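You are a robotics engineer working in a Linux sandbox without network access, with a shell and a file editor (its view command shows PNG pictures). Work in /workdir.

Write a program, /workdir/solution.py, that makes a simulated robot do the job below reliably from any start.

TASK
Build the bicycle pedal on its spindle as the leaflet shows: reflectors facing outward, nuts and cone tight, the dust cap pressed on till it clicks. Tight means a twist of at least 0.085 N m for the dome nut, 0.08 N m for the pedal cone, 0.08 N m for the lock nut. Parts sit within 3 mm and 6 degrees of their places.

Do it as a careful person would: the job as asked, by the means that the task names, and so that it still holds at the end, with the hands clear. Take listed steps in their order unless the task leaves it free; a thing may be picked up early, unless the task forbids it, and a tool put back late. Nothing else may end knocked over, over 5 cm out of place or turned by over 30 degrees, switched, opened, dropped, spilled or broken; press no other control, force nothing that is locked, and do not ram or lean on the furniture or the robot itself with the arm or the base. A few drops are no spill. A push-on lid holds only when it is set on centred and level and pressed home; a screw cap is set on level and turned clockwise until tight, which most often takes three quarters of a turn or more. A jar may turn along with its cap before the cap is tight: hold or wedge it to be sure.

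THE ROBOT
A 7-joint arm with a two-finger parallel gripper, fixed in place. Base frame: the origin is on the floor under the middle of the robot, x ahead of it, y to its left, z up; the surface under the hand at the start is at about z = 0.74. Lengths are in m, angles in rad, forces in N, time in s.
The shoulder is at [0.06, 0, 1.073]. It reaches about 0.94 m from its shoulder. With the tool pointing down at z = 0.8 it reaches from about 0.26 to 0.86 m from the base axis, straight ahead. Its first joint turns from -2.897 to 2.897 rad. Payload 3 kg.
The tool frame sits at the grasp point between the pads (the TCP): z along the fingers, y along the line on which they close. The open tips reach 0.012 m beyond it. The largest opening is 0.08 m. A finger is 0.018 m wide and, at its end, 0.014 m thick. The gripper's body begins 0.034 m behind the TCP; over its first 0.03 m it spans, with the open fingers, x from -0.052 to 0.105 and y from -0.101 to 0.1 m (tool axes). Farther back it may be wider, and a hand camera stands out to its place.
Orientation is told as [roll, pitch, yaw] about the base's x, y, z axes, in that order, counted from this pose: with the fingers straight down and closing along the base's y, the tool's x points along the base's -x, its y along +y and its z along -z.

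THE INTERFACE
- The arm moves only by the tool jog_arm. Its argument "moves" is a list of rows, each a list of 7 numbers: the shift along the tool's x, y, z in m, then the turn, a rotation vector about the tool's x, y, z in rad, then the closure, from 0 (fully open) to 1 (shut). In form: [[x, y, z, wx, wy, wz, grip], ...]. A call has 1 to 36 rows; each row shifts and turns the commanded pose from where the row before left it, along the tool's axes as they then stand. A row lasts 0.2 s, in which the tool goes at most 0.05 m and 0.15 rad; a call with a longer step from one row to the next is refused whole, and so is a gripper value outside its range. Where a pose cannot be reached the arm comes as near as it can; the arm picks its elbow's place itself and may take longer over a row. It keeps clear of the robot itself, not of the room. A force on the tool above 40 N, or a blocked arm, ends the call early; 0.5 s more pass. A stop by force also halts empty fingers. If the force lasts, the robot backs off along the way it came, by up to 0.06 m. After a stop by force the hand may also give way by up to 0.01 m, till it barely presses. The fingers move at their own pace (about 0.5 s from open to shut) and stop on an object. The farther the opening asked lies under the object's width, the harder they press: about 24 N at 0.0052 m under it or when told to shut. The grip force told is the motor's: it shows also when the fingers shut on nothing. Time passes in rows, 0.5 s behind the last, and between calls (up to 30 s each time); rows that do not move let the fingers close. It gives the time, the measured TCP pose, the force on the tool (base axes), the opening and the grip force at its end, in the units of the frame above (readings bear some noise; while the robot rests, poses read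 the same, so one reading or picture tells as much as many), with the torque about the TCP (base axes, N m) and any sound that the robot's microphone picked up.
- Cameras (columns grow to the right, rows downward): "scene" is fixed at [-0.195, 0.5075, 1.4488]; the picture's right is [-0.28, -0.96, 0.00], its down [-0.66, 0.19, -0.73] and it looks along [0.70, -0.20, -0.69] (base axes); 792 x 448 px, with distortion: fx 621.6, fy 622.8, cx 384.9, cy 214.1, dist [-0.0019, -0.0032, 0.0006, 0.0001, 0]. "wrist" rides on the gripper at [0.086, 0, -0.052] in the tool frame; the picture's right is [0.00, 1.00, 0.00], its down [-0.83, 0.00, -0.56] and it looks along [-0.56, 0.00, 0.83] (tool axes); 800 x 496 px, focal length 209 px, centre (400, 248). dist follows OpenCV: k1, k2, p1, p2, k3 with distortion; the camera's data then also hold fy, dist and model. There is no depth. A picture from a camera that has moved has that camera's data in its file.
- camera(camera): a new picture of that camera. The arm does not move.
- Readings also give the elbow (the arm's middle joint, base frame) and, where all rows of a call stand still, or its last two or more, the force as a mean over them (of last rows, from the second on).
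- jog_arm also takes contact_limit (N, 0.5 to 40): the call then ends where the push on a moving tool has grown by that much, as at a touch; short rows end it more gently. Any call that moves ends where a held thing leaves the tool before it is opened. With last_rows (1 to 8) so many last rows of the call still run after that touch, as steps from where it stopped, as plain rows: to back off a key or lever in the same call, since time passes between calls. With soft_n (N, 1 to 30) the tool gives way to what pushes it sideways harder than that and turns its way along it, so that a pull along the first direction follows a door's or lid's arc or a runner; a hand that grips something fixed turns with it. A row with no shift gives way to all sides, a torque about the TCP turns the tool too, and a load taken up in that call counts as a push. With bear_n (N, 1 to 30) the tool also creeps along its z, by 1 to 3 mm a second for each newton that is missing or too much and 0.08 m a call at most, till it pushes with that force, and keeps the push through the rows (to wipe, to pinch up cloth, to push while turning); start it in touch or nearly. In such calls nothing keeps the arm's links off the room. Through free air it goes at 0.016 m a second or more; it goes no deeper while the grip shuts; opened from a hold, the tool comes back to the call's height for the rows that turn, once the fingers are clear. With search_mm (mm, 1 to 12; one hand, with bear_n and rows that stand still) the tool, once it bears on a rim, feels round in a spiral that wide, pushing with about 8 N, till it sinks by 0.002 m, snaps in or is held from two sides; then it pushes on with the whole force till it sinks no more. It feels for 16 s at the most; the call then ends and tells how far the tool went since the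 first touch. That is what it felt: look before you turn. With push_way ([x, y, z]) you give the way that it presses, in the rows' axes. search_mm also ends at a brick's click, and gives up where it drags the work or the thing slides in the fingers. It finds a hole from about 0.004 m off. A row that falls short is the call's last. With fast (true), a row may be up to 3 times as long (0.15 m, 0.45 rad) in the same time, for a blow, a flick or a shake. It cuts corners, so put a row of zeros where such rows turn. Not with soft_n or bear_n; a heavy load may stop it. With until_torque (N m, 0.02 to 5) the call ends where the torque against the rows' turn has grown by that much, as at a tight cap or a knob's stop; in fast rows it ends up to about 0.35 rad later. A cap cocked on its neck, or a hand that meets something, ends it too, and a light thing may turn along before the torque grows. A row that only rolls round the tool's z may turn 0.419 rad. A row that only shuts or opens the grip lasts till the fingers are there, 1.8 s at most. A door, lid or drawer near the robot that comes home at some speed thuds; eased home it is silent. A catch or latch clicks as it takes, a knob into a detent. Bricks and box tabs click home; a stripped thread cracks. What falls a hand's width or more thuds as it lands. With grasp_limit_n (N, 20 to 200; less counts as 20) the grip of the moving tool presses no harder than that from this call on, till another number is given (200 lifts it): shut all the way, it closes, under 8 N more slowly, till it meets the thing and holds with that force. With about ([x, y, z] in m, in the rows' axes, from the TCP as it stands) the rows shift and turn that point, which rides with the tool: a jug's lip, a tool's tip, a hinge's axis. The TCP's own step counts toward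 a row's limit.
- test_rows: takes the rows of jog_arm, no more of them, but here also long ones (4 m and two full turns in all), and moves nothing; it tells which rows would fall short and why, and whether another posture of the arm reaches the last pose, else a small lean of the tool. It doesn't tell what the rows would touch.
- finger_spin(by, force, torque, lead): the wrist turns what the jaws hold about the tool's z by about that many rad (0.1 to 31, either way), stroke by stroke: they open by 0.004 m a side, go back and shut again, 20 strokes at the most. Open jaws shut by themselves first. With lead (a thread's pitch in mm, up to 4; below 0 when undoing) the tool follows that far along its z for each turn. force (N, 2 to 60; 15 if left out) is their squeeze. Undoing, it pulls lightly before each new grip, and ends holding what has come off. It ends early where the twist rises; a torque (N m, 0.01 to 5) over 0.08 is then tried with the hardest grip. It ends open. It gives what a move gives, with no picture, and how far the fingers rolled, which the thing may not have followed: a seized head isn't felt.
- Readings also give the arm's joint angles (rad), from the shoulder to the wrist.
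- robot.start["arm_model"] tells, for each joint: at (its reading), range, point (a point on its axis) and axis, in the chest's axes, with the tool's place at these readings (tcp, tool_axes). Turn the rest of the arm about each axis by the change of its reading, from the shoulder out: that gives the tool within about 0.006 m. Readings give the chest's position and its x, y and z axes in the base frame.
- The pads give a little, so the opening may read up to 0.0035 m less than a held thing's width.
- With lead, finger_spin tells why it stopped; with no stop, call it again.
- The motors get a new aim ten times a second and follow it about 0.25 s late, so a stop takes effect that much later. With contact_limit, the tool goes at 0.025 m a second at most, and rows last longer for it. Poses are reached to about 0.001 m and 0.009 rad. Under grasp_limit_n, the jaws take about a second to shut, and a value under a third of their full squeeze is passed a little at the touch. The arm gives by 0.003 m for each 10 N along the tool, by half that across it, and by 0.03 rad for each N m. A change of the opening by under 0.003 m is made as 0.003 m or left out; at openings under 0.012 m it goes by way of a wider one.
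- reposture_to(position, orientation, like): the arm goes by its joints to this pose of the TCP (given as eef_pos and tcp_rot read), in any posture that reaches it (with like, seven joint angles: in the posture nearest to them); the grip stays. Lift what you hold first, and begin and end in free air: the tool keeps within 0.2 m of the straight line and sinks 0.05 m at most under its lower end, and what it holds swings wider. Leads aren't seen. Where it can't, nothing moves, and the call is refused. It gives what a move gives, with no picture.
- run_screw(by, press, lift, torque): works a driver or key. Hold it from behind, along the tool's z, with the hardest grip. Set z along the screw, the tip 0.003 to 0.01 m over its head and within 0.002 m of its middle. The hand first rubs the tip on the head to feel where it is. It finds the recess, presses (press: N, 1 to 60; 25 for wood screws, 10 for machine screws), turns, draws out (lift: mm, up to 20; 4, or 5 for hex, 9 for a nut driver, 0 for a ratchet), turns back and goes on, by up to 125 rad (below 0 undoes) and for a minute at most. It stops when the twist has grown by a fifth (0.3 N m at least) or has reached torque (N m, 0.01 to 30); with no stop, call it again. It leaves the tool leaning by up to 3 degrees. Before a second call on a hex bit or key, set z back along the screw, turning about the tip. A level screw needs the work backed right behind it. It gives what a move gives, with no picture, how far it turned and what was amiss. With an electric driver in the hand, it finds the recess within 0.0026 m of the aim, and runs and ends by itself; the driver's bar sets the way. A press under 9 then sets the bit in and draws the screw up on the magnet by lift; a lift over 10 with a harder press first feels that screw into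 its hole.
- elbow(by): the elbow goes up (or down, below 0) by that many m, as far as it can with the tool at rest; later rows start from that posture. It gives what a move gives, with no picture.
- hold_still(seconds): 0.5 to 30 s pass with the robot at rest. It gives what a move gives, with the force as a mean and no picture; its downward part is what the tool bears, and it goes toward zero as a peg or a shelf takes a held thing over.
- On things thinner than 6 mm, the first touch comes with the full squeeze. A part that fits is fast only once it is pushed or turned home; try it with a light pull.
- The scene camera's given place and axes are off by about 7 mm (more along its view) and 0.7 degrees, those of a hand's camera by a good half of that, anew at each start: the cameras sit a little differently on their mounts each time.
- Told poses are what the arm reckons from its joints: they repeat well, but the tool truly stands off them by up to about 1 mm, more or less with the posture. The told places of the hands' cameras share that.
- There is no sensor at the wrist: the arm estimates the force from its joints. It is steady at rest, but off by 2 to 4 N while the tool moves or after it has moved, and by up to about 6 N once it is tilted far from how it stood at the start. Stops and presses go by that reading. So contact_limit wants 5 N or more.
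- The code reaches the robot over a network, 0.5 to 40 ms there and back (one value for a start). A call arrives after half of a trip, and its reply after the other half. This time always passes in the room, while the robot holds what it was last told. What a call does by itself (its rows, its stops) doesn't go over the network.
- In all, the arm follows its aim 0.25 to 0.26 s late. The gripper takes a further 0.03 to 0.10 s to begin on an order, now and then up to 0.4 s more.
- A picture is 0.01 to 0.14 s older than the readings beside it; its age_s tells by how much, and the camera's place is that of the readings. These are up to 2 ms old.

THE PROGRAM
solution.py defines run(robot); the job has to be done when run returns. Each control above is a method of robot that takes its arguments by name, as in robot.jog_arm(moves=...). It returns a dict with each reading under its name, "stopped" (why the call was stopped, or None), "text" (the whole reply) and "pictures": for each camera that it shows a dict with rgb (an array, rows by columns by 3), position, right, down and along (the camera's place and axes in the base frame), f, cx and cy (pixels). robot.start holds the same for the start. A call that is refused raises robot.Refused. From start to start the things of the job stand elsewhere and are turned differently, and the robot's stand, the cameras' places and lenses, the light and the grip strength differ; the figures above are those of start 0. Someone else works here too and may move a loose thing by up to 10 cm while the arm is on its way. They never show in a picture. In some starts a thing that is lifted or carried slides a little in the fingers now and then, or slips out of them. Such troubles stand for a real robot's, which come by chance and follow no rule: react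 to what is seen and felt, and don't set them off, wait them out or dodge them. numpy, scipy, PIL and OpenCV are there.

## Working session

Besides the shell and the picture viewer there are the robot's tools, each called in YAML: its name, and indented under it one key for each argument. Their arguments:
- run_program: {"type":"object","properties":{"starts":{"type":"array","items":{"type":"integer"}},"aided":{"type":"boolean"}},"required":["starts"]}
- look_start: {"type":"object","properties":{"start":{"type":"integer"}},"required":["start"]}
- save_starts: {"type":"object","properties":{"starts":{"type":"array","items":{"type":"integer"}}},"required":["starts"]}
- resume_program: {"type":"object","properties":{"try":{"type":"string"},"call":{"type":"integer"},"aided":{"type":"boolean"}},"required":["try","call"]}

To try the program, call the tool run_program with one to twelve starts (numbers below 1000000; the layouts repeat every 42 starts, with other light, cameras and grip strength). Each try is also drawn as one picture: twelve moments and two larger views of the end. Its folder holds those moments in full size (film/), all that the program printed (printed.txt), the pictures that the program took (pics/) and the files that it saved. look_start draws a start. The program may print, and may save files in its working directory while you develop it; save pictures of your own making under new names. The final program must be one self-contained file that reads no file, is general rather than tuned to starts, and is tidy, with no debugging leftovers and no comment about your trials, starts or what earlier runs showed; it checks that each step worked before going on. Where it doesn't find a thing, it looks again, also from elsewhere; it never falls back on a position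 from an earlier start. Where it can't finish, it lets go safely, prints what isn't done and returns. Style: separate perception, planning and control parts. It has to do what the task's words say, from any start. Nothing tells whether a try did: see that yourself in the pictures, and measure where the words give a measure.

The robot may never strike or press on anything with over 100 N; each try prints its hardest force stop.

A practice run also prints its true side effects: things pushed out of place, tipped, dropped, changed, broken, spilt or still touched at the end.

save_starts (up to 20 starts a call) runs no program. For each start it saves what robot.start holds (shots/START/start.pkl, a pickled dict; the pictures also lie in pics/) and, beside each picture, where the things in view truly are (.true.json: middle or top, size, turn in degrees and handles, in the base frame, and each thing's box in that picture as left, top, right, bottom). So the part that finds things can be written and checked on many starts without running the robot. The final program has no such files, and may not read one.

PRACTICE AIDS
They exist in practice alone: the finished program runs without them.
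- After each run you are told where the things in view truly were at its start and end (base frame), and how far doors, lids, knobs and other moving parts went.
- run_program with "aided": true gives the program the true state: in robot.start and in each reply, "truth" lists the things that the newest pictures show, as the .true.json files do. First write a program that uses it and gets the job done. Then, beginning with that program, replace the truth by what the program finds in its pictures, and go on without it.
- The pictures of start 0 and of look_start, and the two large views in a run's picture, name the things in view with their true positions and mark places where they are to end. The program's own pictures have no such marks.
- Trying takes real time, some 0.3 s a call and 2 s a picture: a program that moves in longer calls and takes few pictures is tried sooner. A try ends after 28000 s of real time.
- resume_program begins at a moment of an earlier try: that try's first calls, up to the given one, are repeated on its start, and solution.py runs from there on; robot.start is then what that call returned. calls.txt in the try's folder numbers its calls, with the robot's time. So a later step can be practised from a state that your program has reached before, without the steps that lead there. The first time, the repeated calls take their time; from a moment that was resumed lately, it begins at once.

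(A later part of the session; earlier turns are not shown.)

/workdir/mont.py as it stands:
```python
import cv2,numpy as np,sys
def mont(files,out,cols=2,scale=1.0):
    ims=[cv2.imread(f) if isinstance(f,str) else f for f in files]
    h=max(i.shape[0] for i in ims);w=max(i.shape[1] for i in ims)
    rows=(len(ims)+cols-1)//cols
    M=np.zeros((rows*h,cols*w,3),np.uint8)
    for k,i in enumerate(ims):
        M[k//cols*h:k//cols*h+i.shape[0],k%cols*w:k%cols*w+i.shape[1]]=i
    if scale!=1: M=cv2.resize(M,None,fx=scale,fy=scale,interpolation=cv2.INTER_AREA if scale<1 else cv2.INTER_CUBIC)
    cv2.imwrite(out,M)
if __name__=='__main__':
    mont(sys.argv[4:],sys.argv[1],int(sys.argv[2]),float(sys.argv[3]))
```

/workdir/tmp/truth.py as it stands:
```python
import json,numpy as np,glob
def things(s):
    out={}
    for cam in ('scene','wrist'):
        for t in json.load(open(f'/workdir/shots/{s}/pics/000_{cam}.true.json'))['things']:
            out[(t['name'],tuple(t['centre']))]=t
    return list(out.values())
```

```bash
cd /workdir; cat src/d_planning.py
```

```text
# ======================================================================================
# Planning
# ======================================================================================

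UPPER_ARM, FOREARM, HAND_LENGTH, WRIST_OFFSET = 326.6, 392.8, 207.0, 88.0
TWIST_RANGE, LEAST_BEND, MOST_LEAN = (-2.0, 3.55), -0.25, 1.0
SPARE_GAP = 14.0
CRUISE = 98.0
LOOKOUT_Z = 1065.0


def outward_of(tool):
    """The direction away from the shoulder and across the fingers, in the tool frame."""
    way = (tool[:3, 3] - SHOULDER) @ tool[:3, :2]
    return way / norm(way)


def wrist_of(tool):
    return carry(tool, [*(-WRIST_OFFSET * outward_of(tool)), -HAND_LENGTH])


def reach_left(tool):
    return UPPER_ARM + FOREARM - norm(wrist_of(tool) - SHOULDER)


def forearm_of(wrist):
    """The direction from the wrist to the elbow, with the elbow up."""
    span = min(norm(SHOULDER - wrist), UPPER_ARM + FOREARM)
    way = (SHOULDER - wrist) / norm(SHOULDER - wrist)
    up = np.array([0, 0, 1]) - way[2] * way
    cosine = (FOREARM ** 2 - UPPER_ARM ** 2 + span ** 2) / (2 * span * FOREARM)
    return cosine * way + np.sqrt(max(1 - cosine ** 2, 0)) * up / norm(up)


def reachable(tool, spare=4.0):
    x, y = outward_of(tool)
    twists = twist_of(tool), twist_of(tool) + wrap(np.arctan2(-y, -x) - twist_of(tool))
    forearm = -forearm_of(wrist_of(tool)) @ tool[:3, :3]
    return (reach_left(tool) >= spare and norm(tool[:2, 3]) > 290
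            and np.arctan2(forearm[:2] @ [x, y], forearm[2]) > LEAST_BEND
            and TWIST_RANGE[0] <= min(twists) and max(twists) <= TWIST_RANGE[1])


def drawn_in(tool, spare=8.0):
    """The pose, brought toward the shoulder as far as the arm's length demands."""
    inward = upright(0, 0, 0, bearing_of(tool[:3, 3]))[:3, 0] * -2
    while reach_left(tool) < spare:
        tool = shift(*inward) @ tool
    return tool


def arm_balls(tool):
    """Centres and radii of balls that fill the wrist and the forearm, whose motor and bar lie on the left."""
    wrist, outward = wrist_of(tool), tool[:3, :2] @ outward_of(tool)
    left, back = np.cross(outward, tool[:3, 2]), forearm_of(wrist)
    balls = [(carry(tool, [0, 0, -z]), 48) for z in (125, 160, 200, 245)]
    balls += [(wrist + 44 * outward, 50), (wrist, 50), (wrist + 42 * left, 54), (wrist + 84 * left, 54)]
    balls += [(wrist + 80 * left + along * back, 42) for along in (45, 85, 125, 165)]
    balls += [(wrist + along * back, 62) for along in (200, 245, 290, 340, 390)]
    return tuple(map(np.array, zip(*balls)))


def gap_between(shape, pose, other, other_pose):
    apart = norm(carry(pose, shape.middle) - carry(other_pose, other.middle)) - shape.radius - other.radius
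    if apart > 25:
        return apart
    relative = inv(other_pose) @ pose
    return min(other.distance(carry(relative, shape.skeleton)).min(),
               shape.distance(carry(inv(relative), other.skeleton)).min())


def clearances(tool, gap, obstacles, load=()):
    """How far the hand's body and the arm stay from the table, and the hand, arm and load from each obstacle.

    The very fingertips are left out, as they have to come near whatever a part rests on.
    """
    bodies = [(hand_shape(round(gap), TIP - 3), tool), (CAMERA_HOUSING, tool)]
    bodies += [(shape, tool @ hold) for shape, hold in load]
    centres, radii = arm_balls(tool)
    found = [min(carry(tool, HAND_BODY)[:, 2].min(), (centres[:, 2] - radii).min()) - TABLE_Z]
    for shape, pose in obstacles:
        links = (shape.distance(carry(inv(pose), centres)) - radii).min()
        found.append(min(links, *(gap_between(*body, shape, pose) for body in bodies)))
    return np.array(found)


def crowding(distances, wanted=15.0):
    """A cost that grows as obstacles come nearer than wanted, and steeply once they touch."""
    return np.sum((1 - distances / wanted).clip(min=0) ** 2) + 10 * np.sum((2.5 - distances).clip(min=0))


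def ranked(options, extra_cost, limit):
    """(cost, option) pairs under a limit, the cheapest first, once extra_cost, which is slow to find, is added."""
    heap = [(cost, index, False, option) for index, (cost, option) in enumerate(options)]
    heapify(heap)
    while heap and heap[0][0] < limit:
        cost, index, complete, option = heappop(heap)
        if complete:
            yield cost, option
        else:
            heappush(heap, (cost + extra_cost(option), index, True, option))


def twist_cost(tool):
    return 0.3 * ((twist_of(tool) - TWIST_MIDDLE) / TWIST_SPAN) ** 4


def lean_cost(lean):
    return abs(lean) + 2 * lean ** 2


def between(start, goal, share):
    swivel = swivel_between(start, goal)
    spin = rotvec(inv(start) @ turn(z=-swivel) @ goal)
    return nudged(start, share * np.r_[(goal - start)[:3, 3], 0, 0, swivel]) @ turn(*(share * spin))


def path_length(start, goal, stride, sweep):
    """Into how many steps of at most stride and sweep the way between two poses divides."""
    swivel = swivel_between(start, goal)
    spin = norm(rotvec(inv(start) @ turn(z=-swivel) @ goal))
    return max(1, int(np.ceil(max(norm((goal - start)[:3, 3]) / stride, (abs(swivel) + spin) / sweep) - 1e-6)))


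def route(start, goal, gap, obstacles, load=()):
    """Waypoints up, across and down to the goal, at the lowest height that clears everything."""
    best, most = None, -np.inf
    hang = max([TIP] + [-carry(goal @ hold, shape.skeleton)[:, 2].min() + goal[2, 3] for shape, hold in load])
    lowest = max(start[2, 3], goal[2, 3], TABLE_Z + CRUISE + hang)
    for height in [*np.arange(lowest, 1130, 25), max(lowest, 1130)]:
        a, b = (drawn_in(shift(z=height - pose[2, 3]) @ pose, min(8, reach_left(pose))) for pose in (start, goal))
        count, spare = path_length(a, b, 20, 0.2), min(4, reach_left(a), reach_left(b))
        across, room = [drawn_in(between(a, b, share), spare) for share in np.arange(count + 1) / count], np.inf
        for tool in across:
            room = min(room, clearances(tool, gap, obstacles, load).min())
            if room < most:
                break
        if room > most:
            best, most = across, room
        if most > 18:
            break
    straight = all(reach_left(between(best[0], best[-1], share)) > 0 for share in (0.25, 0.5, 0.75))
    return [best[0], *(() if straight else best[1:-1:3]), best[-1], goal]


def tipped_outward(tool, angle):
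    """The pose with the fingertips swung away from the shoulder, about the TCP."""
    bearing = bearing_of(tool[:3, 3])
    return nudged(tool, np.r_[0, 0, 0, angle * np.sin(bearing), -angle * np.cos(bearing), 0])


def within_reach(place, heading):
    """The pose, fingers down, that comes nearest to a place."""
    return drawn_in(tool_pose(place * np.r_[[max(1, 330 / norm(place[:2]))] * 2, 1], heading))


def lookout(place, aside=0.0):
    """A pose high over everything, from which a place and its surroundings are seen."""
    bearing = bearing_of(place)
    return within_reach(carry(upright(*place[:2], LOOKOUT_Z, bearing), [-60, aside, 0]), bearing)


def viewpoints(place, twist, gap, obstacles):
    """Free poses with that twist that point at a place on the table, the closest first."""
    aimed = tool_pose(on_table(place), bearing_of(place) + twist)
    for distance, lean in product((130, 190, 260), (0, 0.15, 0.3, 0.45, 0.6, -0.3)):
        tool = tipped_outward(aimed, lean) @ shift(z=-distance)
        if reachable(tool, 15) and norm(tool[:2, 3]) > 350 and clearances(tool, gap, obstacles).min() > 22:
            yield tool


@dataclass
class Grasp:
    tool: np.ndarray
    width: float
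    spare: float = SPARE_GAP

    @property
    def gap(self):
        return min(self.width + self.spare, OPEN)


def fingertips(tool, gap):
    return carry(tool, [[x, side * (gap / 2 + y), TIP] for side in SIDES for x in (-9, 0, 9) for y in (-3, 5, 14)])


class Room:
    """What there is round the hand: known obstacles, evidence of where the table is bare, and grasps that failed."""

    def __init__(self, obstacles, evidence, failed=()):
        self.obstacles, self.evidence, self.failed = obstacles, evidence, failed

    def ground(self, points):
        return on_ground(points, [(shape, pose) for shape, pose in self.obstacles if shape in (STAND, TRAY)])

    def cost(self, grasp):
        if clearances(grasp.tool, grasp.gap, ())[0] < 0:
            return np.inf
        tool, below = grasp.tool, self.ground(fingertips(grasp.tool, grasp.gap))
        low = fingertips(tool, grasp.gap)[:, 2].min() < TABLE_Z + 15
        unknown = low * np.mean((1 - self.evidence.ever("table", below[None])[0]) * (below[:, 2] == TABLE_Z))
        sight = carry(tool, [*PAD[[9, 95, 99]], CAMERA_MOUNT[:3, 3]])
        hidden = sum(shape.hides(*np.split(carry(inv(pose), sight), [3]), 3).mean() for shape, pose in self.obstacles)
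        tried = sum(norm((tool - other)[:3, 3]) < 8 and norm(rotvec(inv(other) @ tool)) < 0.4 for other in self.failed)
        return crowding(clearances(tool, grasp.gap, self.obstacles)) + 4 * unknown + 2 * hidden + 4 * tried

    def free_spots(self, near):
        """Bare places on the table, well away from everything, at three distances from the robot; with their costs."""
        points = grid(on_table(SHOULDER), 850, 10)
        bare = 10 * cv2.distanceTransform((self.evidence.ever("table", points) > 0.5).astype(np.uint8), cv2.DIST_L2, 3)
        apart = np.min([shape.distance(carry(inv(pose), points + [0, 0, 5])) for shape, pose in self.obstacles], axis=0)
        cost = 3 * (80 - bare).clip(min=0) + (130 - apart).clip(min=0) + 0.1 * norm(points - near, axis=-1)
        spots = []
        for radius in (480, 590, 690):
            ring = abs(norm(points[..., :2], axis=-1) - radius) < 45
            spots.append((cost[ring].min() / 50, points[ring][cost[ring].argmin()]))
        return [(cost - min(cost for cost, _ in spots), spot) for cost, spot in spots]


def fitting_options(part, pose, floor=TABLE_Z):
    """Grasps of a part that stands in this pose, in holds that suit its fitting; each with its cost."""
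    kind = part.kind
    height = max(kind.grip_height, floor + TIP + 0.8 - pose[2, 3])
    for heading in kind.headings if tilt_of(pose) < 0.1 else ():
        straight = pose @ tool_pose((0, 0, height), heading)
        for slant in np.arange(0, kind.slant + 1e-6, 0.017):
            tool = tipped_outward(straight, slant)
            if reachable(tool):
                cost = twist_cost(tool) + 5 * slant + 20 * abs(tool[2, 1]) + part.use_cost(inv(straight) @ pose)
                yield cost, Grasp(tool, kind.width)
                break


def fitting_grasps(part, room):
    """Those that there is room for, the best first."""
    floor = min(room.ground(part.pose[None, :3, 3])[0, 2], part.pose[2, 3] + 1)
    return (grasp for _, grasp in ranked(fitting_options(part, part.pose, floor), room.cost, 10))


def erecting_grasps(kind, pose):
    """Grasps near a part's top with the jaws level and across its bore, so that leaning the hand rights it."""
    height = kind.shape.skeleton[:, 2].max()
    level = max(height / 2, height - 11)
    point = carry(pose, [0, 0, level if tilt_of(pose) < 2.4 else height - level])
    floor = max(TABLE_Z, lowest(kind.shape, pose) - 10)
    for heading, width in kind.grips:
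        across = pose[:3, :3] @ [-np.sin(heading), np.cos(heading), 0]
        for lean in np.radians(np.arange(-55, 51, 5)) if abs(across[2]) < 0.13 else ():
            tool_at_zero = tool_pose((0, 0, 0), np.arctan2(-across[0], across[1]), lean)
            pad = carry(tool_at_zero, PAD)
            z = max(point[2] - pad[:, 2].mean(), floor + 0.8 - pad[:, 2].min())
            touching = pad[abs(pad[:, 2] + z - point[2]) < 3].mean(0)
            for aside in (0, -4, 4):
                tool = shift(*(point - touching + aside * np.cross(across, [0, 0, 1]))[:2], z) @ tool_at_zero
                yield 0.05 * abs(width - kind.width) + abs(aside) / 4 + lean_cost(lean), Grasp(tool, width)


def rescuing_grasps(kind, pose, room):
    """Any grasps with level jaws that hold a part, however it rests."""
    shape = kind.shape
    extent = np.ptp(shape.skeleton, axis=0)
    half = extent * (np.arange(3) == extent.argmax()) / 2
    axis = max(pose[:2, :3].T, key=norm)
    for along, heading, lean in product((0, -0.7, 0.7) if shape.radius > 18 else (0,), ALL_ROUND, (0, 0.3, -0.3, 0.6)):
        point = carry(pose, shape.middle + along * half)
        tool = tool_pose(point, np.arctan2(axis[1], axis[0]) + heading, lean) @ shift(z=-3)
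        width, aside, cost = pinch(shape, inv(tool) @ pose)
        for spare in (SPARE_GAP, 6) if 0 < width < 66 else ():
            tips = fingertips(tool @ shift(y=aside), width + spare)
            raised = shift(z=max(0, (room.ground(tips) - tips)[:, 2].max() + 0.8)) @ tool
            width, aside, cost = pinch(shape, inv(raised) @ pose)
            grasp = Grasp(raised @ shift(y=aside), width, spare)
            if cost < 9 and gap_between(hand_shape(round(grasp.gap)), grasp.tool, shape, pose) > 1.5:
                yield 2 + cost + abs(along) + lean_cost(lean) + 1.5 * (spare < SPARE_GAP), grasp


def landing_stances(kind, pose, hold):
    """(cost, lean, height) of the hand that leave a part upright, an overturned one on its side, or any as it rested."""
    level, options = lean_of(hold[:3, 2]), [(10, lean_of((pose @ inv(hold))[2, :3]))]
    if abs(hold[1, 2]) < max(0.14, kind.steadiness / 2):
        level -= np.sign(level) * pi / 2 * (tilt_of(pose) > 2.4)
        for short in np.unique(np.array([0, 0.5, 1]) * min(kind.steadiness, abs(level))):
            options.append((2 * short / kind.steadiness, level - np.sign(level) * short))
    for cost, lean in options:
        tool = tool_pose((0, 0, 0), 0, lean)
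        foot, tips = lowest(kind.shape, tool @ hold), carry(tool, PAD)[:, 2].min() - 0.5
        if abs(lean) < MOST_LEAN and carry(tool, HAND_BODY)[:, 2].min() > min(foot, tips) + 2:
            yield cost + lean_cost(lean) + max(foot - tips, 0), lean, -min(foot, tips)


def least_landing_cost(kind, pose, grasp):
    return min(landing_stances(kind, pose, inv(grasp.tool) @ pose), default=(np.inf,))[0]


def prospect(part, pose, room):
    """The extra cost of going on with a part from this pose."""
    kind = part.kind
    if tilt_of(pose) < 0.6:
        standing = upright(*on_table(pose[:3, 3]), yaw_of(pose))
        return min((cost for cost, _ in fitting_options(part, standing)), default=np.inf) if kind.period > pi else 0
    options = [(cost + least_landing_cost(kind, pose, grasp), grasp) for cost, grasp in erecting_grasps(kind, pose)]
    ways = ranked(options, lambda grasp: room.cost(grasp) if reachable(grasp.tool, 20) else np.inf, 8)
    return max(0, next(ways, (10,))[0] - 5)


def landings(part, hold, width, spots, room):
    """(cost, tool pose) pairs that leave a held part at one of the spots, the best first."""
    options, stances = [], landing_stances(part.kind, part.pose, hold)
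    for (cost, lean, height), (spot_cost, spot), twist in product(stances, spots, np.arange(12) * pi / 6):
        tool = tool_pose(spot + [0, 0, height], bearing_of(spot) + twist, lean)
        if reachable(tool, 15):
            inward = max(0, -np.cos(twist) * np.sin(lean))
            options.append((cost + spot_cost + twist_cost(tool) + inward, tool))
    return ranked(options, lambda tool: room.cost(Grasp(tool, width)) + prospect(part, tool @ hold, room), 30)


def moving_grasps(part, spots, room):
    """Grasps to bring a part that is too far away, hemmed in or not upright to one of the spots, the best first."""
    def further_cost(grasp):
        ways = landings(part, inv(grasp.tool) @ pose, grasp.width, spots, room)
        return next(ways, (np.inf,))[0] - least_landing_cost(kind, pose, grasp)

    kind, pose = part.kind, part.pose
    options = [(cost + twist_cost(grasp.tool) + least_landing_cost(kind, pose, grasp), grasp)
               for cost, grasp in chain(erecting_grasps(kind, pose), rescuing_grasps(kind, pose, room))
               if reachable(grasp.tool)]
    free = ranked(options, lambda grasp: room.cost(grasp) + 0.2 * (reach_left(grasp.tool) < 10), 40)
    for batch in iter(lambda: list(islice(free, 8)), []):
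        yield from (grasp for _, grasp in ranked(batch, further_cost, 45))


def hops(kind):
    """Offsets from its seat at which a part is tried, one after the other."""
    yield np.eye(4)
    for size in (0.7, 1.4, 2.1):
        if kind in (FRAME_KIND, PLATE_KIND):
            yield from (turn(z=side * size * 0.035) for side in SIDES)
        yield from (shift(x, y) for x, y in polygon(size, 4 if size < 1 else 6))
```

```bash
cd /workdir; cat src/a_kit.py; grep "^#" runs/034_start21/log.txt | cut -c1-150 | tail -42
```

```text
def resting(shape, *turns):
    """The poses of a shape that is turned in each of these ways and set on the ground."""
    poses = []
    for pose in turns:
        points = carry(pose, shape.skeleton)
        poses.append(shift(*-carry(pose, [0, 0, shape.middle[2]])[:2], -points[:, 2].min()) @ pose)
    return (np.eye(4), *poses)


def lying(*spins, tip=pi / 2):
    return [turn(y=tip) @ turn(z=spin) for spin in spins]


def hollow_end(inner, outer):
    """Pairs of points on the foot of a round part: one in its hollow, one on the rim."""
    return np.stack([np.c_[polygon(radius, 12), np.zeros(12)] for radius in (inner, outer)], 1)


def tread_slot():
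    """Pairs of points on a tread: one in the mouth of its slot, one on the face beside that."""
    front = [[[15, 2.5 * side, z], [15, 8.8 * side, z]] for side in SIDES for z in (15, 30, 45, 61, 63, 65)]
    return np.array(front + [[[9.7, y, 68], [5, y, 68]] for y in (-7, -5, -3, 3, 5, 7)])


def reflector_flanges():
    """Pairs of points on a reflector's front: one on a flange, which looks darker, and one on the lens beside it."""
    return np.array([[[1.4, 6.5 * side, z], [4.8, 2.5 * side, z]] for side in SIDES for z in range(18, 47, 7)])


ALL_ROUND, QUARTERS = tuple(np.arange(24) * pi / 12), tuple(np.arange(4) * pi / 2)


@dataclass(frozen=True, eq=False)
class Kind:
    """A kind of part, and how the hand holds it. Headings are the hand's, counted from the part's x."""
    name: str
    shape: Shape
    colour: str
    period: float               # turn about its bore after which it looks the same; 0 if it is round
    bore: float                 # radius of the hole or hollow in its top
    width: float                # between the jaws
    grip_height: float          # of the TCP over its foot, when it is fitted
    headings: tuple             # with which it can be fitted
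    rests: tuple                # ways in which it can rest on the table, upright first
    slant: float = 0.0          # how far the hand may lean when it is fitted
    steadiness: float = 0.03    # tilt from which it rights itself when it is let go
    spare_grips: tuple = ()     # headings and widths with which it can be moved, but not fitted
    two_ended: bool = False     # it looks much the same upside down, but has to be fitted the right way up
    hollows: np.ndarray = ()    # pairs of points whose contrast tells its ends and sides apart

    @property
    def grips(self):
        return [(heading, self.width) for heading in self.headings] + list(self.spare_grips)

    @property
    def tall(self):
        return self.grip_height > 40


RACE_KIND = Kind("ball race", RACE, "pale brass", 0, 5, 18.6, 12.3, ALL_ROUND, resting(RACE), slant=0.15)
FRAME_KIND = Kind("frame", FRAME, "steel", pi, 10, 24, 80, tuple(np.radians([-15, 15, 165, 195])),
                  resting(FRAME, *lying(pi / 2 - 0.09, pi / 2 + 0.09, tip=1.614), turn(y=pi)), steadiness=0.08,
                  spare_grips=(*((heading + pi / 4, 24) for heading in QUARTERS), (pi / 2, 61), (-pi / 2, 61)))
TREAD_KIND = Kind("tread", TREAD, "black", 2 * pi, 0, 24, 70, (pi, 0), resting(TREAD, *lying(0)), steadiness=0.08,
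                  spare_grips=tuple((a, 24 * abs(np.cos(a)) + 27 * abs(np.sin(a))) for a in ALL_ROUND),
                  two_ended=True, hollows=tread_slot())
REFLECTOR_KIND = Kind("reflector", REFLECTOR, "orange", 2 * pi, 0, 15.8, 59, (pi, 0),
                      resting(REFLECTOR, *lying(0, pi / 2)), slant=0.1, hollows=reflector_flanges())
PLATE_KIND = Kind("end plate", PLATE, "steel", pi, 13, 31, 8, (0, pi), resting(PLATE), slant=0.1)
DOME_KIND = Kind("dome nut", DOME, "brass", 0, 0, 14, 12.8, ALL_ROUND, resting(DOME, *lying(0)), steadiness=0.35,
                 two_ended=True)
CONE_KIND = Kind("cone", CONE, "dark steel", 0, 0, 20, 12.8, ALL_ROUND, resting(CONE, *lying(0)), steadiness=0.35,
                 two_ended=True)
LOCK_NUT_KIND = Kind("lock nut", LOCK_NUT, "steel", pi / 3, 4.8, 14, 12.8, ALL_ROUND[::4],
                     resting(LOCK_NUT, *lying(pi / 6)), steadiness=0.5, spare_grips=tuple((a, 16) for a in ALL_ROUND))
CAP_KIND = Kind("dust cap", CAP, "black", 0, 0, 30, 32, ALL_ROUND, resting(CAP, *lying(0)), steadiness=0.3,
                two_ended=True, hollows=hollow_end(9, 13.5))

LOOSE_KINDS = (FRAME_KIND, TREAD_KIND, TREAD_KIND, CAP_KIND, CONE_KIND, DOME_KIND, DOME_KIND, LOCK_NUT_KIND)
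TRAY_PLACES = ((RACE_KIND, upright(91.5, 1.5, 20)), (RACE_KIND, upright(84.5, 64.5, 20)),
               (REFLECTOR_KIND, upright(13, 64.5, 10)), (REFLECTOR_KIND, upright(-33, 64.5, 10, pi)),
               (PLATE_KIND, upright(0, 0, 22)))


@dataclass(eq=False)
class Part:
    kind: Kind
    pose: np.ndarray                        # as last known
    place: np.ndarray = None                # where it comes in the tray, if it does
    stowed: bool = False                    # it is at that place
    lost: bool = False
    fitted: bool = False
    use_cost: Callable = lambda hold: 0     # how ill a hold suits its fitting
#  seen frame (-0.30 0.09 2.55 yaw -1.5 tilt 0.1 -0.1) 0.06
#   edges 0.10 0.10 [0.05 0.02 0.  ]
#  seen frame (-0.01 0.05 2.13 yaw -1.5 tilt 0.1 -0.1) 0.06
#  tray (564.84 537.77 739.98 yaw -43.8 tilt 0.0 -0.0) ball race False 0.71
#  tray (564.84 537.77 739.98 yaw -43.8 tilt 0.0 -0.0) reflector False 0.68
#  tray (564.84 537.77 739.98 yaw -43.8 tilt 0.0 -0.0) reflector False 0.56
#  tray (564.84 537.77 739.98 yaw -43.8 tilt 0.0 -0.0) end plate False 0.69
#   lead frame 2 0 [536. 682. 755.] tilt 90 0.71 0.42
#   lead frame 1 0 [541. 686. 753.] tilt 90 0.50 0.40
#   lead frame 0 0 [557. 703. 780.] tilt 0 0.35 0.24
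#   lead frame 0 0 [596. 723. 780.] tilt 0 0.33 0.25
#   lead frame 3 0 [533. 643. 780.] tilt 180 0.17 0.17
#   lead frame 0 0.12 [538. 735. 769.] tilt 66 0.85 0.36
#   lead frame 2 0.12 [540. 686. 753.] tilt 88 0.75 0.40
#   lead frame 0 0.12 [588. 738. 775.] tilt 22 0.67 0.16
#   lead frame 1 0.12 [538. 685. 751.] tilt 83 0.64 0.42
#   lead frame 3 0.12 [561. 621. 811.] tilt 119 0.60 0.22
#  SIGHTING frame [438. 599. 740.] (503.68 658.11 754.50 yaw 126.3 tilt 46.2 33.9) 1.13
#  tray (564.72 537.11 739.97 yaw -44.1 tilt 0.0 -0.0) ball race False 0.67
#  tray (564.72 537.11 739.97 yaw -44.1 tilt 0.0 -0.0) reflector False 0.68
#  tray (564.72 537.11 739.97 yaw -44.1 tilt 0.0 -0.0) reflector False 0.68
#  tray (564.72 537.11 739.97 yaw -44.1 tilt 0.0 -0.0) end plate False 0.85
#   lead frame 2 0 [537. 683. 752.] tilt 87 0.69 0.45
#   lead frame 1 0 [540. 685. 752.] tilt 93 0.64 0.57
#   lead frame 3 0 [381. 549. 809.] tilt 180 0.47 0.04
#   lead frame 0 0 [539. 687. 780.] tilt 0 0.35 0.25
#   lead frame 2 0 [329. 555. 783.] tilt 92 0.33 0.00
#   lead frame 3 0.12 [388. 526. 820.] tilt 103 0.87 0.13
#   lead frame 0 0.12 [516. 718. 772.] tilt 75 0.83 0.22
#   lead frame 2 0.12 [537. 683. 753.] tilt 83 0.75 0.41
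#   lead frame 2 0.12 [540. 685. 752.] tilt 93 0.74 0.57
#   lead frame 3 0.12 [373. 549. 824.] tilt 156 0.72 0.03
#  SIGHTING frame [536. 682. 740.] (572.96 708.08 754.71 yaw -54.6 tilt -46.8 -32.9) 1.21
#  confirm frame (572.95 707.50 754.58 yaw -54.8 tilt -47.0 -32.7) moved 0.6 0.55
# SETBACK there is no way to take the frame [512. 665. 850.]
#   elbow -71 -> -47 [ 0.2 -0.3 -0.2]
# SETBACK there is no way to take the frame [444. 577. 912.]
# SETBACK there is no way to take the frame [420. 562. 912.]
# SETBACK there is no way to take the frame [444. 577. 912.]
# SETBACK there is no way to take the frame [420. 562. 912.]
# SETBACK there is no way to take the frame [445. 576. 912.]
# SETBACK there is no way to take the frame [420. 562. 912.]
```

```bash
cd /workdir; grep "^#" runs/034_start21/log.txt | grep -v "lead\|tray\|edges" | cut -c1-150 | head -40; cat tmp/lib.py tmp/lib2.py
```

```text
#   elbow -62 -> -39 [-0.2 -0.1  0. ]
# stand (430.13 572.47 740.00 yaw 135.0 tilt -0.0 0.0) cal 0.65 [-1.5 -0.8 -5.2]
# found dome nut (476.55 342.94 740.00 yaw 0.0 tilt 0.0 -0.0) 1.67
# found dome nut (375.30 551.22 740.00 yaw -0.0 tilt 0.0 -0.0) 1.51
# found dust cap (213.58 661.75 739.99 yaw -0.0 tilt -0.0 -0.0) 1.32
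# found cone (342.42 434.52 739.99 yaw -0.0 tilt -0.0 -0.0) 1.29
# found tread (242.27 771.61 739.97 yaw -119.7 tilt 0.0 -0.0) 1.29
# found frame (465.48 689.59 739.99 yaw 72.7 tilt -0.0 -0.0) 1.23
# found tread (495.09 430.52 740.00 yaw -137.6 tilt -0.0 -0.0) 0.95
# found lock nut (535.67 391.66 739.99 yaw 14.4 tilt 0.0 -0.0) 1.60
#  confirm dome nut (374.50 550.92 740.00 yaw -0.0 tilt 0.0 -0.0) moved 0.9 0.57
#  confirm dome nut (375.08 551.84 740.00 yaw -0.0 tilt -0.0 -0.0) moved 1.1 0.64
#   at rest: off [1.2 0.2] change [ 0.82 -0.03 -0.14] [ 0. -0.  0.] 0.63
#  took dome nut gap 12.5 lean 10 twist -15 hold (-2.06 -0.03 -14.17 yaw -45.7 tilt 9.9 0.1)
#   in flight: change [-0.09 -0.06  0.08] [ 0. -0. -0.] 0.70 0.70 <- 0.71
#  put down dome nut (269.53 530.20 739.62 yaw 53.0 tilt -0.1 0.1) lean 10
# STEP lower ball race
#  confirm ball race (631.95 474.18 759.99 yaw -43.9 tilt 0.0 -0.0) moved 0.7 0.69
#  confirm ball race (631.95 474.01 759.99 yaw -43.9 tilt 0.0 -0.0) moved 0.2 0.67
#   at rest: off [ 0.6 -0.1] change [ 0.06 -0.16  0.  ] [-0.2  0.  -0. ] 0.73
#  took ball race gap 17.6 lean 0 twist 51 hold (-0.67 -0.15 -11.70 yaw -135.3 tilt 0.3 -0.1)
# INJECTED lower ball race 3 [599. 490. 929.]
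# SETBACK the part has left the fingers [599. 490. 929.]
#  SIGHTING ball race [598. 491. 740.] (610.77 457.84 749.48 yaw 0.0 tilt 0.0 -0.0) 1.16
#  confirm ball race (610.80 457.68 749.48 yaw 0.0 tilt 0.0 0.0) moved 0.2 0.76
#  confirm ball race (610.84 457.76 749.48 yaw 0.0 tilt 0.0 0.0) moved 0.1 0.77
#   at rest: off [-0.3  0.2] change [-0.02 -0.18  0.  ] [-0.1  0.   0. ] 0.79
#  took ball race gap 17.3 lean 0 twist 35 hold (0.29 -0.16 -13.59 yaw -75.2 tilt 0.1 -0.1)
#   in flight: change [-0.01 -0.06 -0.01] [0. 0. 0.] 0.75 0.74 <- 0.71
#   line [-0.02 -0.07]
#   lowered to [-0.18  0.37 74.16] [0.8 1.4 3.8] False
#  seen lower ball race (0.00 -0.00 0.00 yaw 0.0 tilt -0.0 0.0) 1.00
# STEP frame
#  confirm frame (465.44 689.79 739.99 yaw 72.4 tilt 0.0 -0.0) moved 0.2 0.71
#  confirm frame (465.42 689.59 739.98 yaw 72.5 tilt 0.0 -0.0) moved 0.2 0.67
#   at rest: off [-0.6  0.7] change [-0.16  0.03 -0.  ] [ 0.4 -0.1  0. ] 0.63
#  took frame gap 23.1 lean -0 twist -2 hold (0.81 0.35 -80.20 yaw 14.8 tilt -0.7 -0.4)
# INJECTED frame 8 [437. 600. 998.]
# SETBACK the part has left the fingers [437. 600. 998.]
#   elbow -68 -> -44 [ 0.  -0.1  0.1]
import sys,pickle,glob
sys.path.insert(0,'/workdir'); sys.path.insert(0,'/workdir/tmp')
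NOTES=[]
def note(*a): NOTES.append(' '.join(map(str,a)))
def tag(t): pass
for f in sorted(glob.glob('/workdir/src/*.py')): exec(open(f).read())
from mont import mont
from truth import things
D=np.radians
def start(s): return pickle.load(open(f'/workdir/shots/{s}/start.pkl','rb'))
def tool_of(r): return make_pose(Rotation.from_euler("xyz", r["tcp_rot"]).as_matrix() @ POINTING_DOWN[:3, :3], 1000*np.array(r['eef_pos']))
def ps(T): return '(%.2f %.2f %.2f yaw %.1f tilt %.1f %.1f)'%(*T[:3,3],np.degrees(yaw_of(T)),np.degrees(T[0,2]),np.degrees(T[1,2]))
MOUNT8=CAMERA_MOUNT@shift(.71,-.55,4.26)@turn(0,-.00113,-.0017)
def rundir(run): return sorted(glob.glob('/workdir/runs/'+run+'*'),key=len)[0]
class Shot(dict):
    def __missing__(s,k):
        if k!='rgb': raise KeyError(k)
        return cv2.imread(s['file'])[...,::-1].copy()
def shots(run):
    d=rundir(run); S=[Shot(p) for p in pickle.load(open(d+'/shots.pkl','rb'))]
    F=sorted(glob.glob(d+'/pics/*_wrist.png'),key=lambda f:int(f.split('/')[-1].split('_')[0]))
    for p,f in zip(S,F[len(F)-len(S):]): p['file']=f
    return S
def view(p,mount=None): return View(p,p.get('mount',MOUNT8) if mount is None else mount,1000*p['read']['finger_gap'])
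def overlay(v,items,sc=3,pad=25,box=None,label='',rot=True,occl=()):
    im=cv2.resize((255*(v.image[...,::-1]/255)**.75).astype(np.uint8),None,fx=sc,fy=sc,interpolation=cv2.INTER_CUBIC); allp=[]
    for sh,P in items:
        _,px,_=v.model_edges(sh,P,occl); allp.append(px)
        for q in (px+.5)*sc: cv2.circle(im,(int(q[0]),int(q[1])),1,(0,0,255),-1)
    allp=np.concatenate(allp)
    if box is None:
        if len(allp)==0: return np.zeros((20,20,3),np.uint8)
        box=np.r_[allp.min(0)-pad,allp.max(0)+pad].clip(0).astype(int)
    x0,y0,x1,y1=np.array(box)*sc; im=im[y0:y1,x0:x1]
    im=cv2.rotate(im,cv2.ROTATE_180) if rot else im.copy(); cv2.putText(im,label,(4,16),0,.55,(0,255,255),2); return im
import re
KINDS={k.name:k for k in (*LOOSE_KINDS,RACE_KIND,PLATE_KIND,REFLECTOR_KIND)}
def unps(t):
    x,y,z,yaw,a,b=map(float,re.findall(r'-?\d+\.\d+',t)[:6]); a,b=D(a),D(b); n=np.array([a,b,np.sqrt(max(0,1-a*a-b*b))])
    X=np.array([np.cos(D(yaw)),np.sin(D(yaw)),0]); X[2]=-(X@n)/max(n[2],1e-3); X/=norm(X)
    return make_pose(np.c_[X,np.cross(n,X),n],(x,y,z))
def picks(run):
    """(kind, pose on table, index of gripped shot, index of flight shot, confirm shots)"""
    out=[]; cur=None; conf=[]
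    for l in open(rundir(run)+'/log.txt'):
        m=re.search(r'camera wrist shot (\d+)',l)
        if m: shot=int(m[1])
        m=re.match(r'#  confirm (.*?) (\(.*\))',l)
        if m: kind,pose=KINDS[m[1]],unps(m[2]); conf=conf[-1:]+[shot]
        if 'at rest' in l: cur=[kind,pose,shot,None,conf]; out.append(cur)
        if 'in flight' in l and cur and cur[3] is None: cur[3]=shot
    return out
def sheet(ims,c):
    h,w=max(i.shape[0] for i in ims),max(i.shape[1] for i in ims)
    ims=[cv2.copyMakeBorder(i,0,h-i.shape[0],0,w-i.shape[1],0) for i in ims]; ims+=[np.zeros_like(ims[0])]*(-len(ims)%c)
    cv2.imwrite('/workdir/tmp/m1.png',np.vstack([np.hstack(ims[i:i+c]) for i in range(0,len(ims),c)]))
exec(open('/workdir/tmp/lib.py').read())
def world(run):
    L=open(rundir(run)+'/log.txt').read(); S=shots(run)
    stand=unps(re.search(r'# stand (\(.*?\))',L)[1]); m=re.search(r'# tray (\(.*?\)) leaflet (\(.*?\))',L); tray,leaf=unps(m[1]),unps(m[2])
    n=len(re.findall('camera wrist',L[:L.index('# stand')])); mount=S[n]['mount']
    views=[view(p,mount) for p in S[n-10:n]]
    return stand,tray,leaf,views,S
def drops(kinds=None):
    out=[]
    for d in sorted(glob.glob('/workdir/runs/030_*')):
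        run=d.split('/')[-1]
        for l in open(d+'/log.txt'):
            m=re.match(r'# DROP (.*?) shots (\d+) (\d+) from (\[.*?\]) (.*)',l)
            if m and (not kinds or m[1] in kinds):
                t=eval(m[5])
                if t['centre'][2]>.7: out.append((run,KINDS[m[1]],int(m[2]),int(m[3]),t))
    return out
def crop(v,c,r,size=200):
    px=v.project(c[None])[0]; h=max(8,int(r*v.focal[0]/((c-v.eye)@v.camera[:3,2])))
    im=cv2.getRectSubPix(v.image[...,::-1].copy(),(2*h,2*h),tuple(map(float,px)))
    return cv2.rotate(cv2.resize((255*(im/255)**.7).astype(np.uint8),(size,size),interpolation=cv2.INTER_CUBIC),cv2.ROTATE_180)
```

View /workdir/runs/034_start21/film.png

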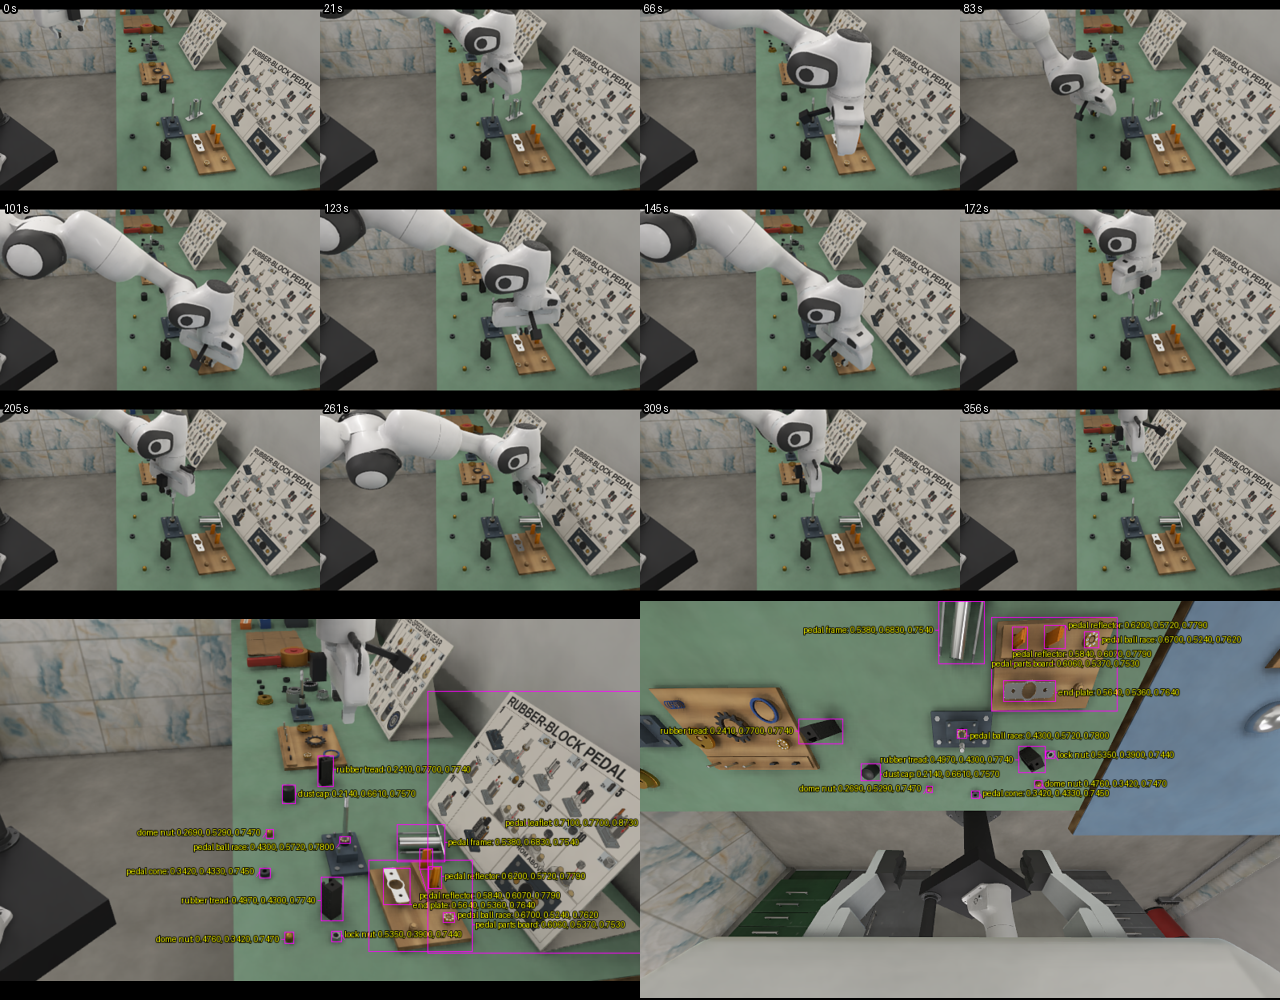

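```bash
cd /workdir; for s in 24; do echo == $s; grep "^#" runs/034_start$s/log.txt | grep -v "lead\|tray\|edges\|elbow\|at rest\|in flight" | cut -c1-130 | awk '/STEP reflector/{p=1} p' | head -75; done
```

```text
== 24
# STEP reflector
#  confirm reflector (378.30 478.80 749.96 yaw 152.1 tilt 0.1 0.1) moved 0.9 0.87
#  confirm reflector (377.93 478.73 749.96 yaw 152.5 tilt 0.2 0.2) moved 0.4 0.78
#  took reflector gap 15.0 lean 0 twist 96 hold (1.97 -0.09 -59.08 yaw 0.4 tilt -2.0 0.0)
# INJECTED reflector 7 [225. 565. 968.]
# SETBACK the part has left the fingers [225. 565. 968.]
#  frame (0.72 0.16 38.54 yaw -0.4 tilt -0.0 -0.1)
#  seen tread (0.46 -0.49 -0.45 yaw 1.9 tilt -0.1 -0.0) 0.86
#  seen tread (0.09 0.13 -0.59 yaw -1.3 tilt 0.1 -0.2) 0.84
#   orange [0. 0.] [0. 0. 0. 0. 0. 0. 0.]
#  seen reflector (0.00 0.00 0.00 yaw 0.0 tilt 0.0 -0.0) 0.00
#  frame (0.54 0.09 38.45 yaw -0.6 tilt -0.0 -0.0)
#  seen tread (0.35 -0.37 -0.30 yaw 2.0 tilt 0.2 0.1) 0.87
#  seen tread (0.05 -0.15 -0.24 yaw -1.2 tilt 0.1 0.0) 0.87
#   orange [0. 0. 0.] [0. 0. 0. 0. 0. 0. 0.]
#  seen reflector (0.00 -0.00 -0.00 yaw 0.0 tilt 0.0 -0.0) 0.00
#  SIGHTING reflector [226. 564. 740.] (333.21 570.21 746.42 yaw 87.7 tilt 29.8 -48.9) 1.58
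#  SIGHTING reflector [349. 545. 740.] (363.72 520.03 744.58 yaw -121.1 tilt -29.6 49.1) 1.49
#  confirm reflector (364.10 520.56 742.71 yaw 56.0 tilt -29.8 49.0) moved 2.0 0.85
#  confirm reflector (363.94 520.32 743.68 yaw 49.3 tilt -29.6 49.1) moved 1.0 0.82
#  took reflector gap 15.0 lean -2 twist -2 hold (-25.82 -33.81 -10.42 yaw -9.9 tilt 29.0 49.4)
#  put down reflector (92.25 716.09 745.77 yaw 55.7 tilt -57.3 -1.5) lean 4
#  confirm reflector (93.74 709.12 745.72 yaw 42.6 tilt -57.0 5.9) moved 7.1 0.12
# SETBACK the reflector is not where it was [ 42. 715. 850.]
#  frame (0.37 -0.23 38.41 yaw -0.3 tilt 0.0 0.1)
#  seen tread (0.45 -0.13 -0.32 yaw 1.3 tilt 0.1 -0.3) 0.89
#  seen tread (0.22 -0.27 -0.35 yaw -1.5 tilt -0.1 0.0) 0.84
#  SIGHTING reflector [ 92. 716. 740.] (89.00 671.25 745.33 yaw -33.0 tilt -36.5 44.1) 1.06
#  SIGHTING reflector [-159.  921.  740.] (-39.81 795.30 762.24 yaw 87.9 tilt 11.5 -15.6) 0.44
#  confirm reflector (88.99 671.28 746.69 yaw -59.5 tilt -36.6 44.0) moved 1.4 0.80
#  confirm reflector (89.08 671.27 746.84 yaw -47.9 tilt -36.5 44.1) moved 0.2 0.75
#  took reflector gap 14.6 lean -2 twist 40 hold (-47.28 -0.08 -8.16 yaw -160.0 tilt 57.3 0.1)
#  put down reflector (97.79 720.48 747.60 yaw 8.9 tilt -57.2 -0.9) lean -4
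#  SIGHTING reflector [ 98. 720. 740.] (39.36 719.71 744.30 yaw 31.3 tilt 57.3 0.8) 1.23
#  confirm reflector (39.10 719.55 743.47 yaw 0.7 tilt 57.3 1.0) moved 0.9 0.79
#  confirm reflector (38.38 719.63 742.67 yaw -28.8 tilt 57.2 1.1) moved 1.1 0.74
#  took reflector gap 14.6 lean -1 twist 93 hold (48.29 -0.24 -8.34 yaw -26.3 tilt -57.3 0.4)
#  put down reflector (2.73 719.62 744.46 yaw 15.0 tilt 57.2 0.3) lean -3
#  confirm reflector (4.40 718.83 744.60 yaw -17.1 tilt 57.3 -0.2) moved 1.9 0.80
#  confirm reflector (3.89 718.69 744.03 yaw 47.5 tilt 57.3 -0.1) moved 0.8 0.81
#  took reflector gap 14.6 lean 0 twist 89 hold (48.63 -0.32 -8.92 yaw 164.3 tilt -57.3 0.4)
#  put down reflector (1.90 719.36 744.40 yaw -23.1 tilt 57.3 0.5) lean 0
#  confirm reflector (1.20 719.05 742.87 yaw -7.5 tilt 57.2 0.9) moved 1.7 0.77
#  confirm reflector (1.86 719.23 743.76 yaw -65.8 tilt 57.3 0.9) moved 1.1 0.76
#  took reflector gap 14.6 lean 2 twist 90 hold (48.90 -0.21 -10.57 yaw 176.8 tilt -57.3 0.3)
#  put down reflector (0.54 719.31 744.28 yaw -23.9 tilt 57.3 0.6) lean 2
#  confirm reflector (0.62 719.09 744.14 yaw -64.7 tilt 57.3 0.5) moved 0.3 0.79
#  confirm reflector (0.61 719.12 744.13 yaw 108.0 tilt 57.3 0.5) moved 0.0 0.80
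#  took reflector gap 14.6 lean 1 twist 90 hold (48.87 0.04 -8.72 yaw 173.7 tilt -57.3 0.0)
#  put down reflector (1.11 718.90 744.49 yaw -49.6 tilt 57.3 0.9) lean 1
#  confirm reflector (1.31 718.56 743.88 yaw -3.1 tilt 57.3 1.3) moved 0.7 0.78
#  confirm reflector (1.12 718.65 743.64 yaw 101.3 tilt 57.3 1.2) moved 0.3 0.81
#  took reflector gap 14.8 lean 0 twist 90 hold (48.83 -0.44 -8.47 yaw -10.4 tilt -57.3 0.6)
#  put down reflector (1.45 719.42 744.41 yaw -49.8 tilt 57.3 0.4) lean -0
#  confirm reflector (1.39 719.22 742.61 yaw -6.7 tilt 57.3 0.9) moved 1.8 0.83
#  confirm reflector (2.80 719.28 744.27 yaw 56.7 tilt 57.3 0.8) moved 2.2 0.82
#  took reflector gap 14.6 lean 1 twist 90 hold (47.90 -0.14 -9.73 yaw 168.0 tilt -57.3 0.2)
#  put down reflector (1.58 719.93 744.33 yaw -24.8 tilt 57.3 0.6) lean 1
# SETBACK the reflector does not come to rest upright [ 50. 720. 860.]
#  frame (0.73 -0.19 38.59 yaw -0.4 tilt -0.0 0.1)
#  seen tread (0.38 -0.11 -0.32 yaw 1.6 tilt 0.2 -0.2) 0.90
#  seen tread (0.14 -0.29 -0.28 yaw -1.2 tilt -0.1 0.0) 0.84
#  confirm reflector (0.44 718.77 742.36 yaw -1.2 tilt 57.1 0.6) moved 2.5 0.88
#  confirm reflector (0.75 718.53 740.81 yaw -3.2 tilt 56.4 0.8) moved 1.6 0.83
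#  took reflector gap 14.6 lean -44 twist -90 hold (-22.51 0.09 -46.18 yaw 0.3 tilt 34.3 -0.1)
#  put down reflector (39.34 725.66 739.57 yaw 150.0 tilt 0.6 0.7) lean 36
#  confirm reflector (38.10 726.31 740.10 yaw 150.3 tilt -0.9 2.6) moved 1.4 0.62
#  confirm reflector (37.80 726.08 740.16 yaw 152.4 tilt -0.7 3.2) moved 0.4 0.51
# SETBACK the jaws closed to 0.0 mm on the reflector [ 37. 729. 799.]
#  frame (0.67 -0.08 38.47 yaw -0.5 tilt 0.1 -0.0)
#  seen tread (0.63 -0.43 -0.33 yaw 1.9 tilt -0.1 0.0) 0.86
#  seen tread (-0.01 -0.02 -0.42 yaw -1.3 tilt 0.1 -0.1) 0.85
#  confirm reflector (38.03 725.63 740.36 yaw 153.9 tilt -4.0 8.1) moved 0.5 0.67
#  confirm reflector (38.29 725.65 740.96 yaw 154.8 tilt -8.3 10.5) moved 0.7 0.67
#  confirm reflector (38.19 725.51 740.91 yaw 155.5 tilt -8.1 11.0) moved 0.2 0.53
```

```bash
cd /workdir; for s in 29; do echo == $s; grep "^#" runs/034_start$s/log.txt | grep -v "lead\|tray\|edges\|elbow" | cut -c1-130 | awk '/STEP lock/{p=1} p' | grep -v "seen tread\|#  frame" | head -60; done
```

```text
== 29
# STEP lock nut
#  confirm lock nut (594.35 471.48 739.99 yaw 14.2 tilt 0.0 -0.0) moved 0.4 0.89
#  confirm lock nut (594.28 471.44 739.99 yaw 13.6 tilt 0.0 -0.0) moved 0.1 0.85
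#   at rest: off [ 0.3 -0.4] change [-0.28 -0.16  0.  ] [0.  0.2 1.5] 0.82
#  took lock nut gap 13.7 lean 0 twist -28 hold (-0.04 -0.14 -13.62 yaw 1.5 tilt 0.1 -0.4)
# SETBACK the part has left the fingers [440. 522. 932.]
#  SIGHTING lock nut [440. 522. 740.] (545.41 530.70 746.35 yaw -178.9 tilt -1.9 57.3) 1.33
#  SIGHTING lock nut [545. 535. 740.] (545.04 539.09 746.70 yaw 7.3 tilt 3.0 -57.2) 1.37
#  confirm lock nut (545.10 539.41 746.37 yaw 5.0 tilt 2.6 -57.2) moved 0.5 0.69
#  confirm lock nut (545.35 539.68 745.96 yaw 2.7 tilt 1.3 -57.3) moved 0.5 0.64
#   at rest: off [-7.2 -0.5] change [-1.48 -0.05  0.34] [-0.1 -0.  -0.4] 0.58
#  took lock nut gap 15.2 lean 13 twist 44 hold (8.65 -0.04 -11.01 yaw -109.7 tilt -56.0 0.4)
# SETBACK the part has left the fingers [260. 663. 879.]
#  SIGHTING lock nut [258. 664. 740.] (233.00 760.69 746.84 yaw -26.1 tilt -25.2 -51.4) 1.41
#  SIGHTING lock nut [231. 757. 740.] (229.53 753.04 746.98 yaw 162.7 tilt 22.3 52.7) 1.41
#  confirm lock nut (229.22 753.36 746.34 yaw 154.5 tilt 23.9 52.1) moved 0.8 0.69
#  confirm lock nut (229.67 753.70 745.54 yaw 150.2 tilt 26.0 51.0) moved 1.0 0.62
#   at rest: off [5.1 0.5] change [-1.95 -0.01  0.04] [ 0. -0. -1.] 0.72
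#  took lock nut gap 15.2 lean 1 twist -14 hold (-3.19 -0.08 -7.74 yaw 88.1 tilt 57.3 -1.0)
#   in flight: change [0.02 0.   0.  ] [ 0. -0. -0.] 0.80 0.80 <- 0.80
#  put down lock nut (143.48 720.32 746.97 yaw -100.4 tilt -56.8 7.2) lean 1
#  confirm lock nut (145.60 719.96 746.75 yaw -109.6 tilt -56.1 10.5) moved 2.2 0.70
#  confirm lock nut (145.61 720.06 746.93 yaw -105.7 tilt -56.6 7.4) moved 0.2 0.69
#   at rest: off [-2.6  0.4] change [ 0.54 -0.26  0.65] [-0.   0.   1.4] 0.61
#  took lock nut gap 15.2 lean -50 twist 89 hold (2.05 -0.23 -11.33 yaw 34.2 tilt 33.1 1.6)
#   in flight: change [ 0.02 -0.07  8.69] [-0.1 -0.1  2.4] 0.65 0.45 <- 0.45
#  put down lock nut (137.02 728.58 741.93 yaw 141.0 tilt -5.8 12.6) lean 21
#  confirm lock nut (139.13 724.08 740.00 yaw 114.2 tilt -0.0 0.0) moved 5.0 0.85
#  confirm lock nut (139.16 723.95 740.00 yaw 116.2 tilt -0.0 0.0) moved 0.1 0.81
#  confirm lock nut (139.25 723.71 739.99 yaw 116.5 tilt -0.0 0.0) moved 0.3 0.69
#   at rest: off [ 0.5 -0.3] change [ 0.07 -0.18  0.  ] [-0.2 -0.  -0.9] 0.64
#  took lock nut gap 13.7 lean 0 twist 33 hold (-0.55 -0.19 -12.91 yaw -1.0 tilt 0.3 0.1)
#   in flight: change [-0.02  0.05  0.02] [-0.   0.1 -0.1] 0.78 0.78 <- 0.76
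#   line [ 0.81 -0.09]
#   lowered to [0.57 0.18 6.29] [-0.3  0.9 -3.1] False
#   spin 0.15 fingers rolled: 1.047 strokes: 1
#   spin 0.15 fingers rolled: 1.047 strokes: 1
#   spin 0.15 fingers rolled: 1.047 strokes: 1
#   spin 0.15 fingers rolled: 1.047 strokes: 1
#   spin 0.15 fingers rolled: 1.047 strokes: 1
#   spin 0.15 fingers rolled: 1.047 strokes: 1
#   spin 0.15 fingers rolled: 1.047 strokes: 1
#   spin 0.15 fingers rolled: 1.047 strokes: 1
#   spin 0.15 fingers rolled: 1.047 strokes: 1
#   spin 0.15 fingers rolled: 1.047 strokes: 1
#   spin 0.15 fingers rolled: 1.047 strokes: 1
#   spin 0.15 fingers rolled: 1.047 strokes: 1
#   spin 0.15 fingers rolled: 1.047 strokes: 1
#   spin 0.15 fingers rolled: 1.047 strokes: 1
#   spin 0.15 fingers rolled: 1.047 strokes: 1
#   spin 0.15 fingers rolled: 1.047 strokes: 1
#   spin 0.15 fingers rolled: 1.047 strokes: 1
#   spin 0.15 fingers rolled: 1.047 strokes: 1
#   spin 0.15 fingers rolled: 1.047 strokes: 1
#   spin 0.15 fingers rolled: 1.047 strokes: 1
#  seen lock nut (0.41 0.07 -0.62 yaw 18.3 tilt 0.0 0.0) 0.91
# SETBACK the lock nut is not in its place [304. 567. 912.]
#  seen lock nut (0.62 0.14 -0.37 yaw 16.9 tilt 0.1 0.0) 0.91
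#  MEND lock nut -0.4
#   spin 0.15 fingers rolled: 1.047 strokes: 1
```

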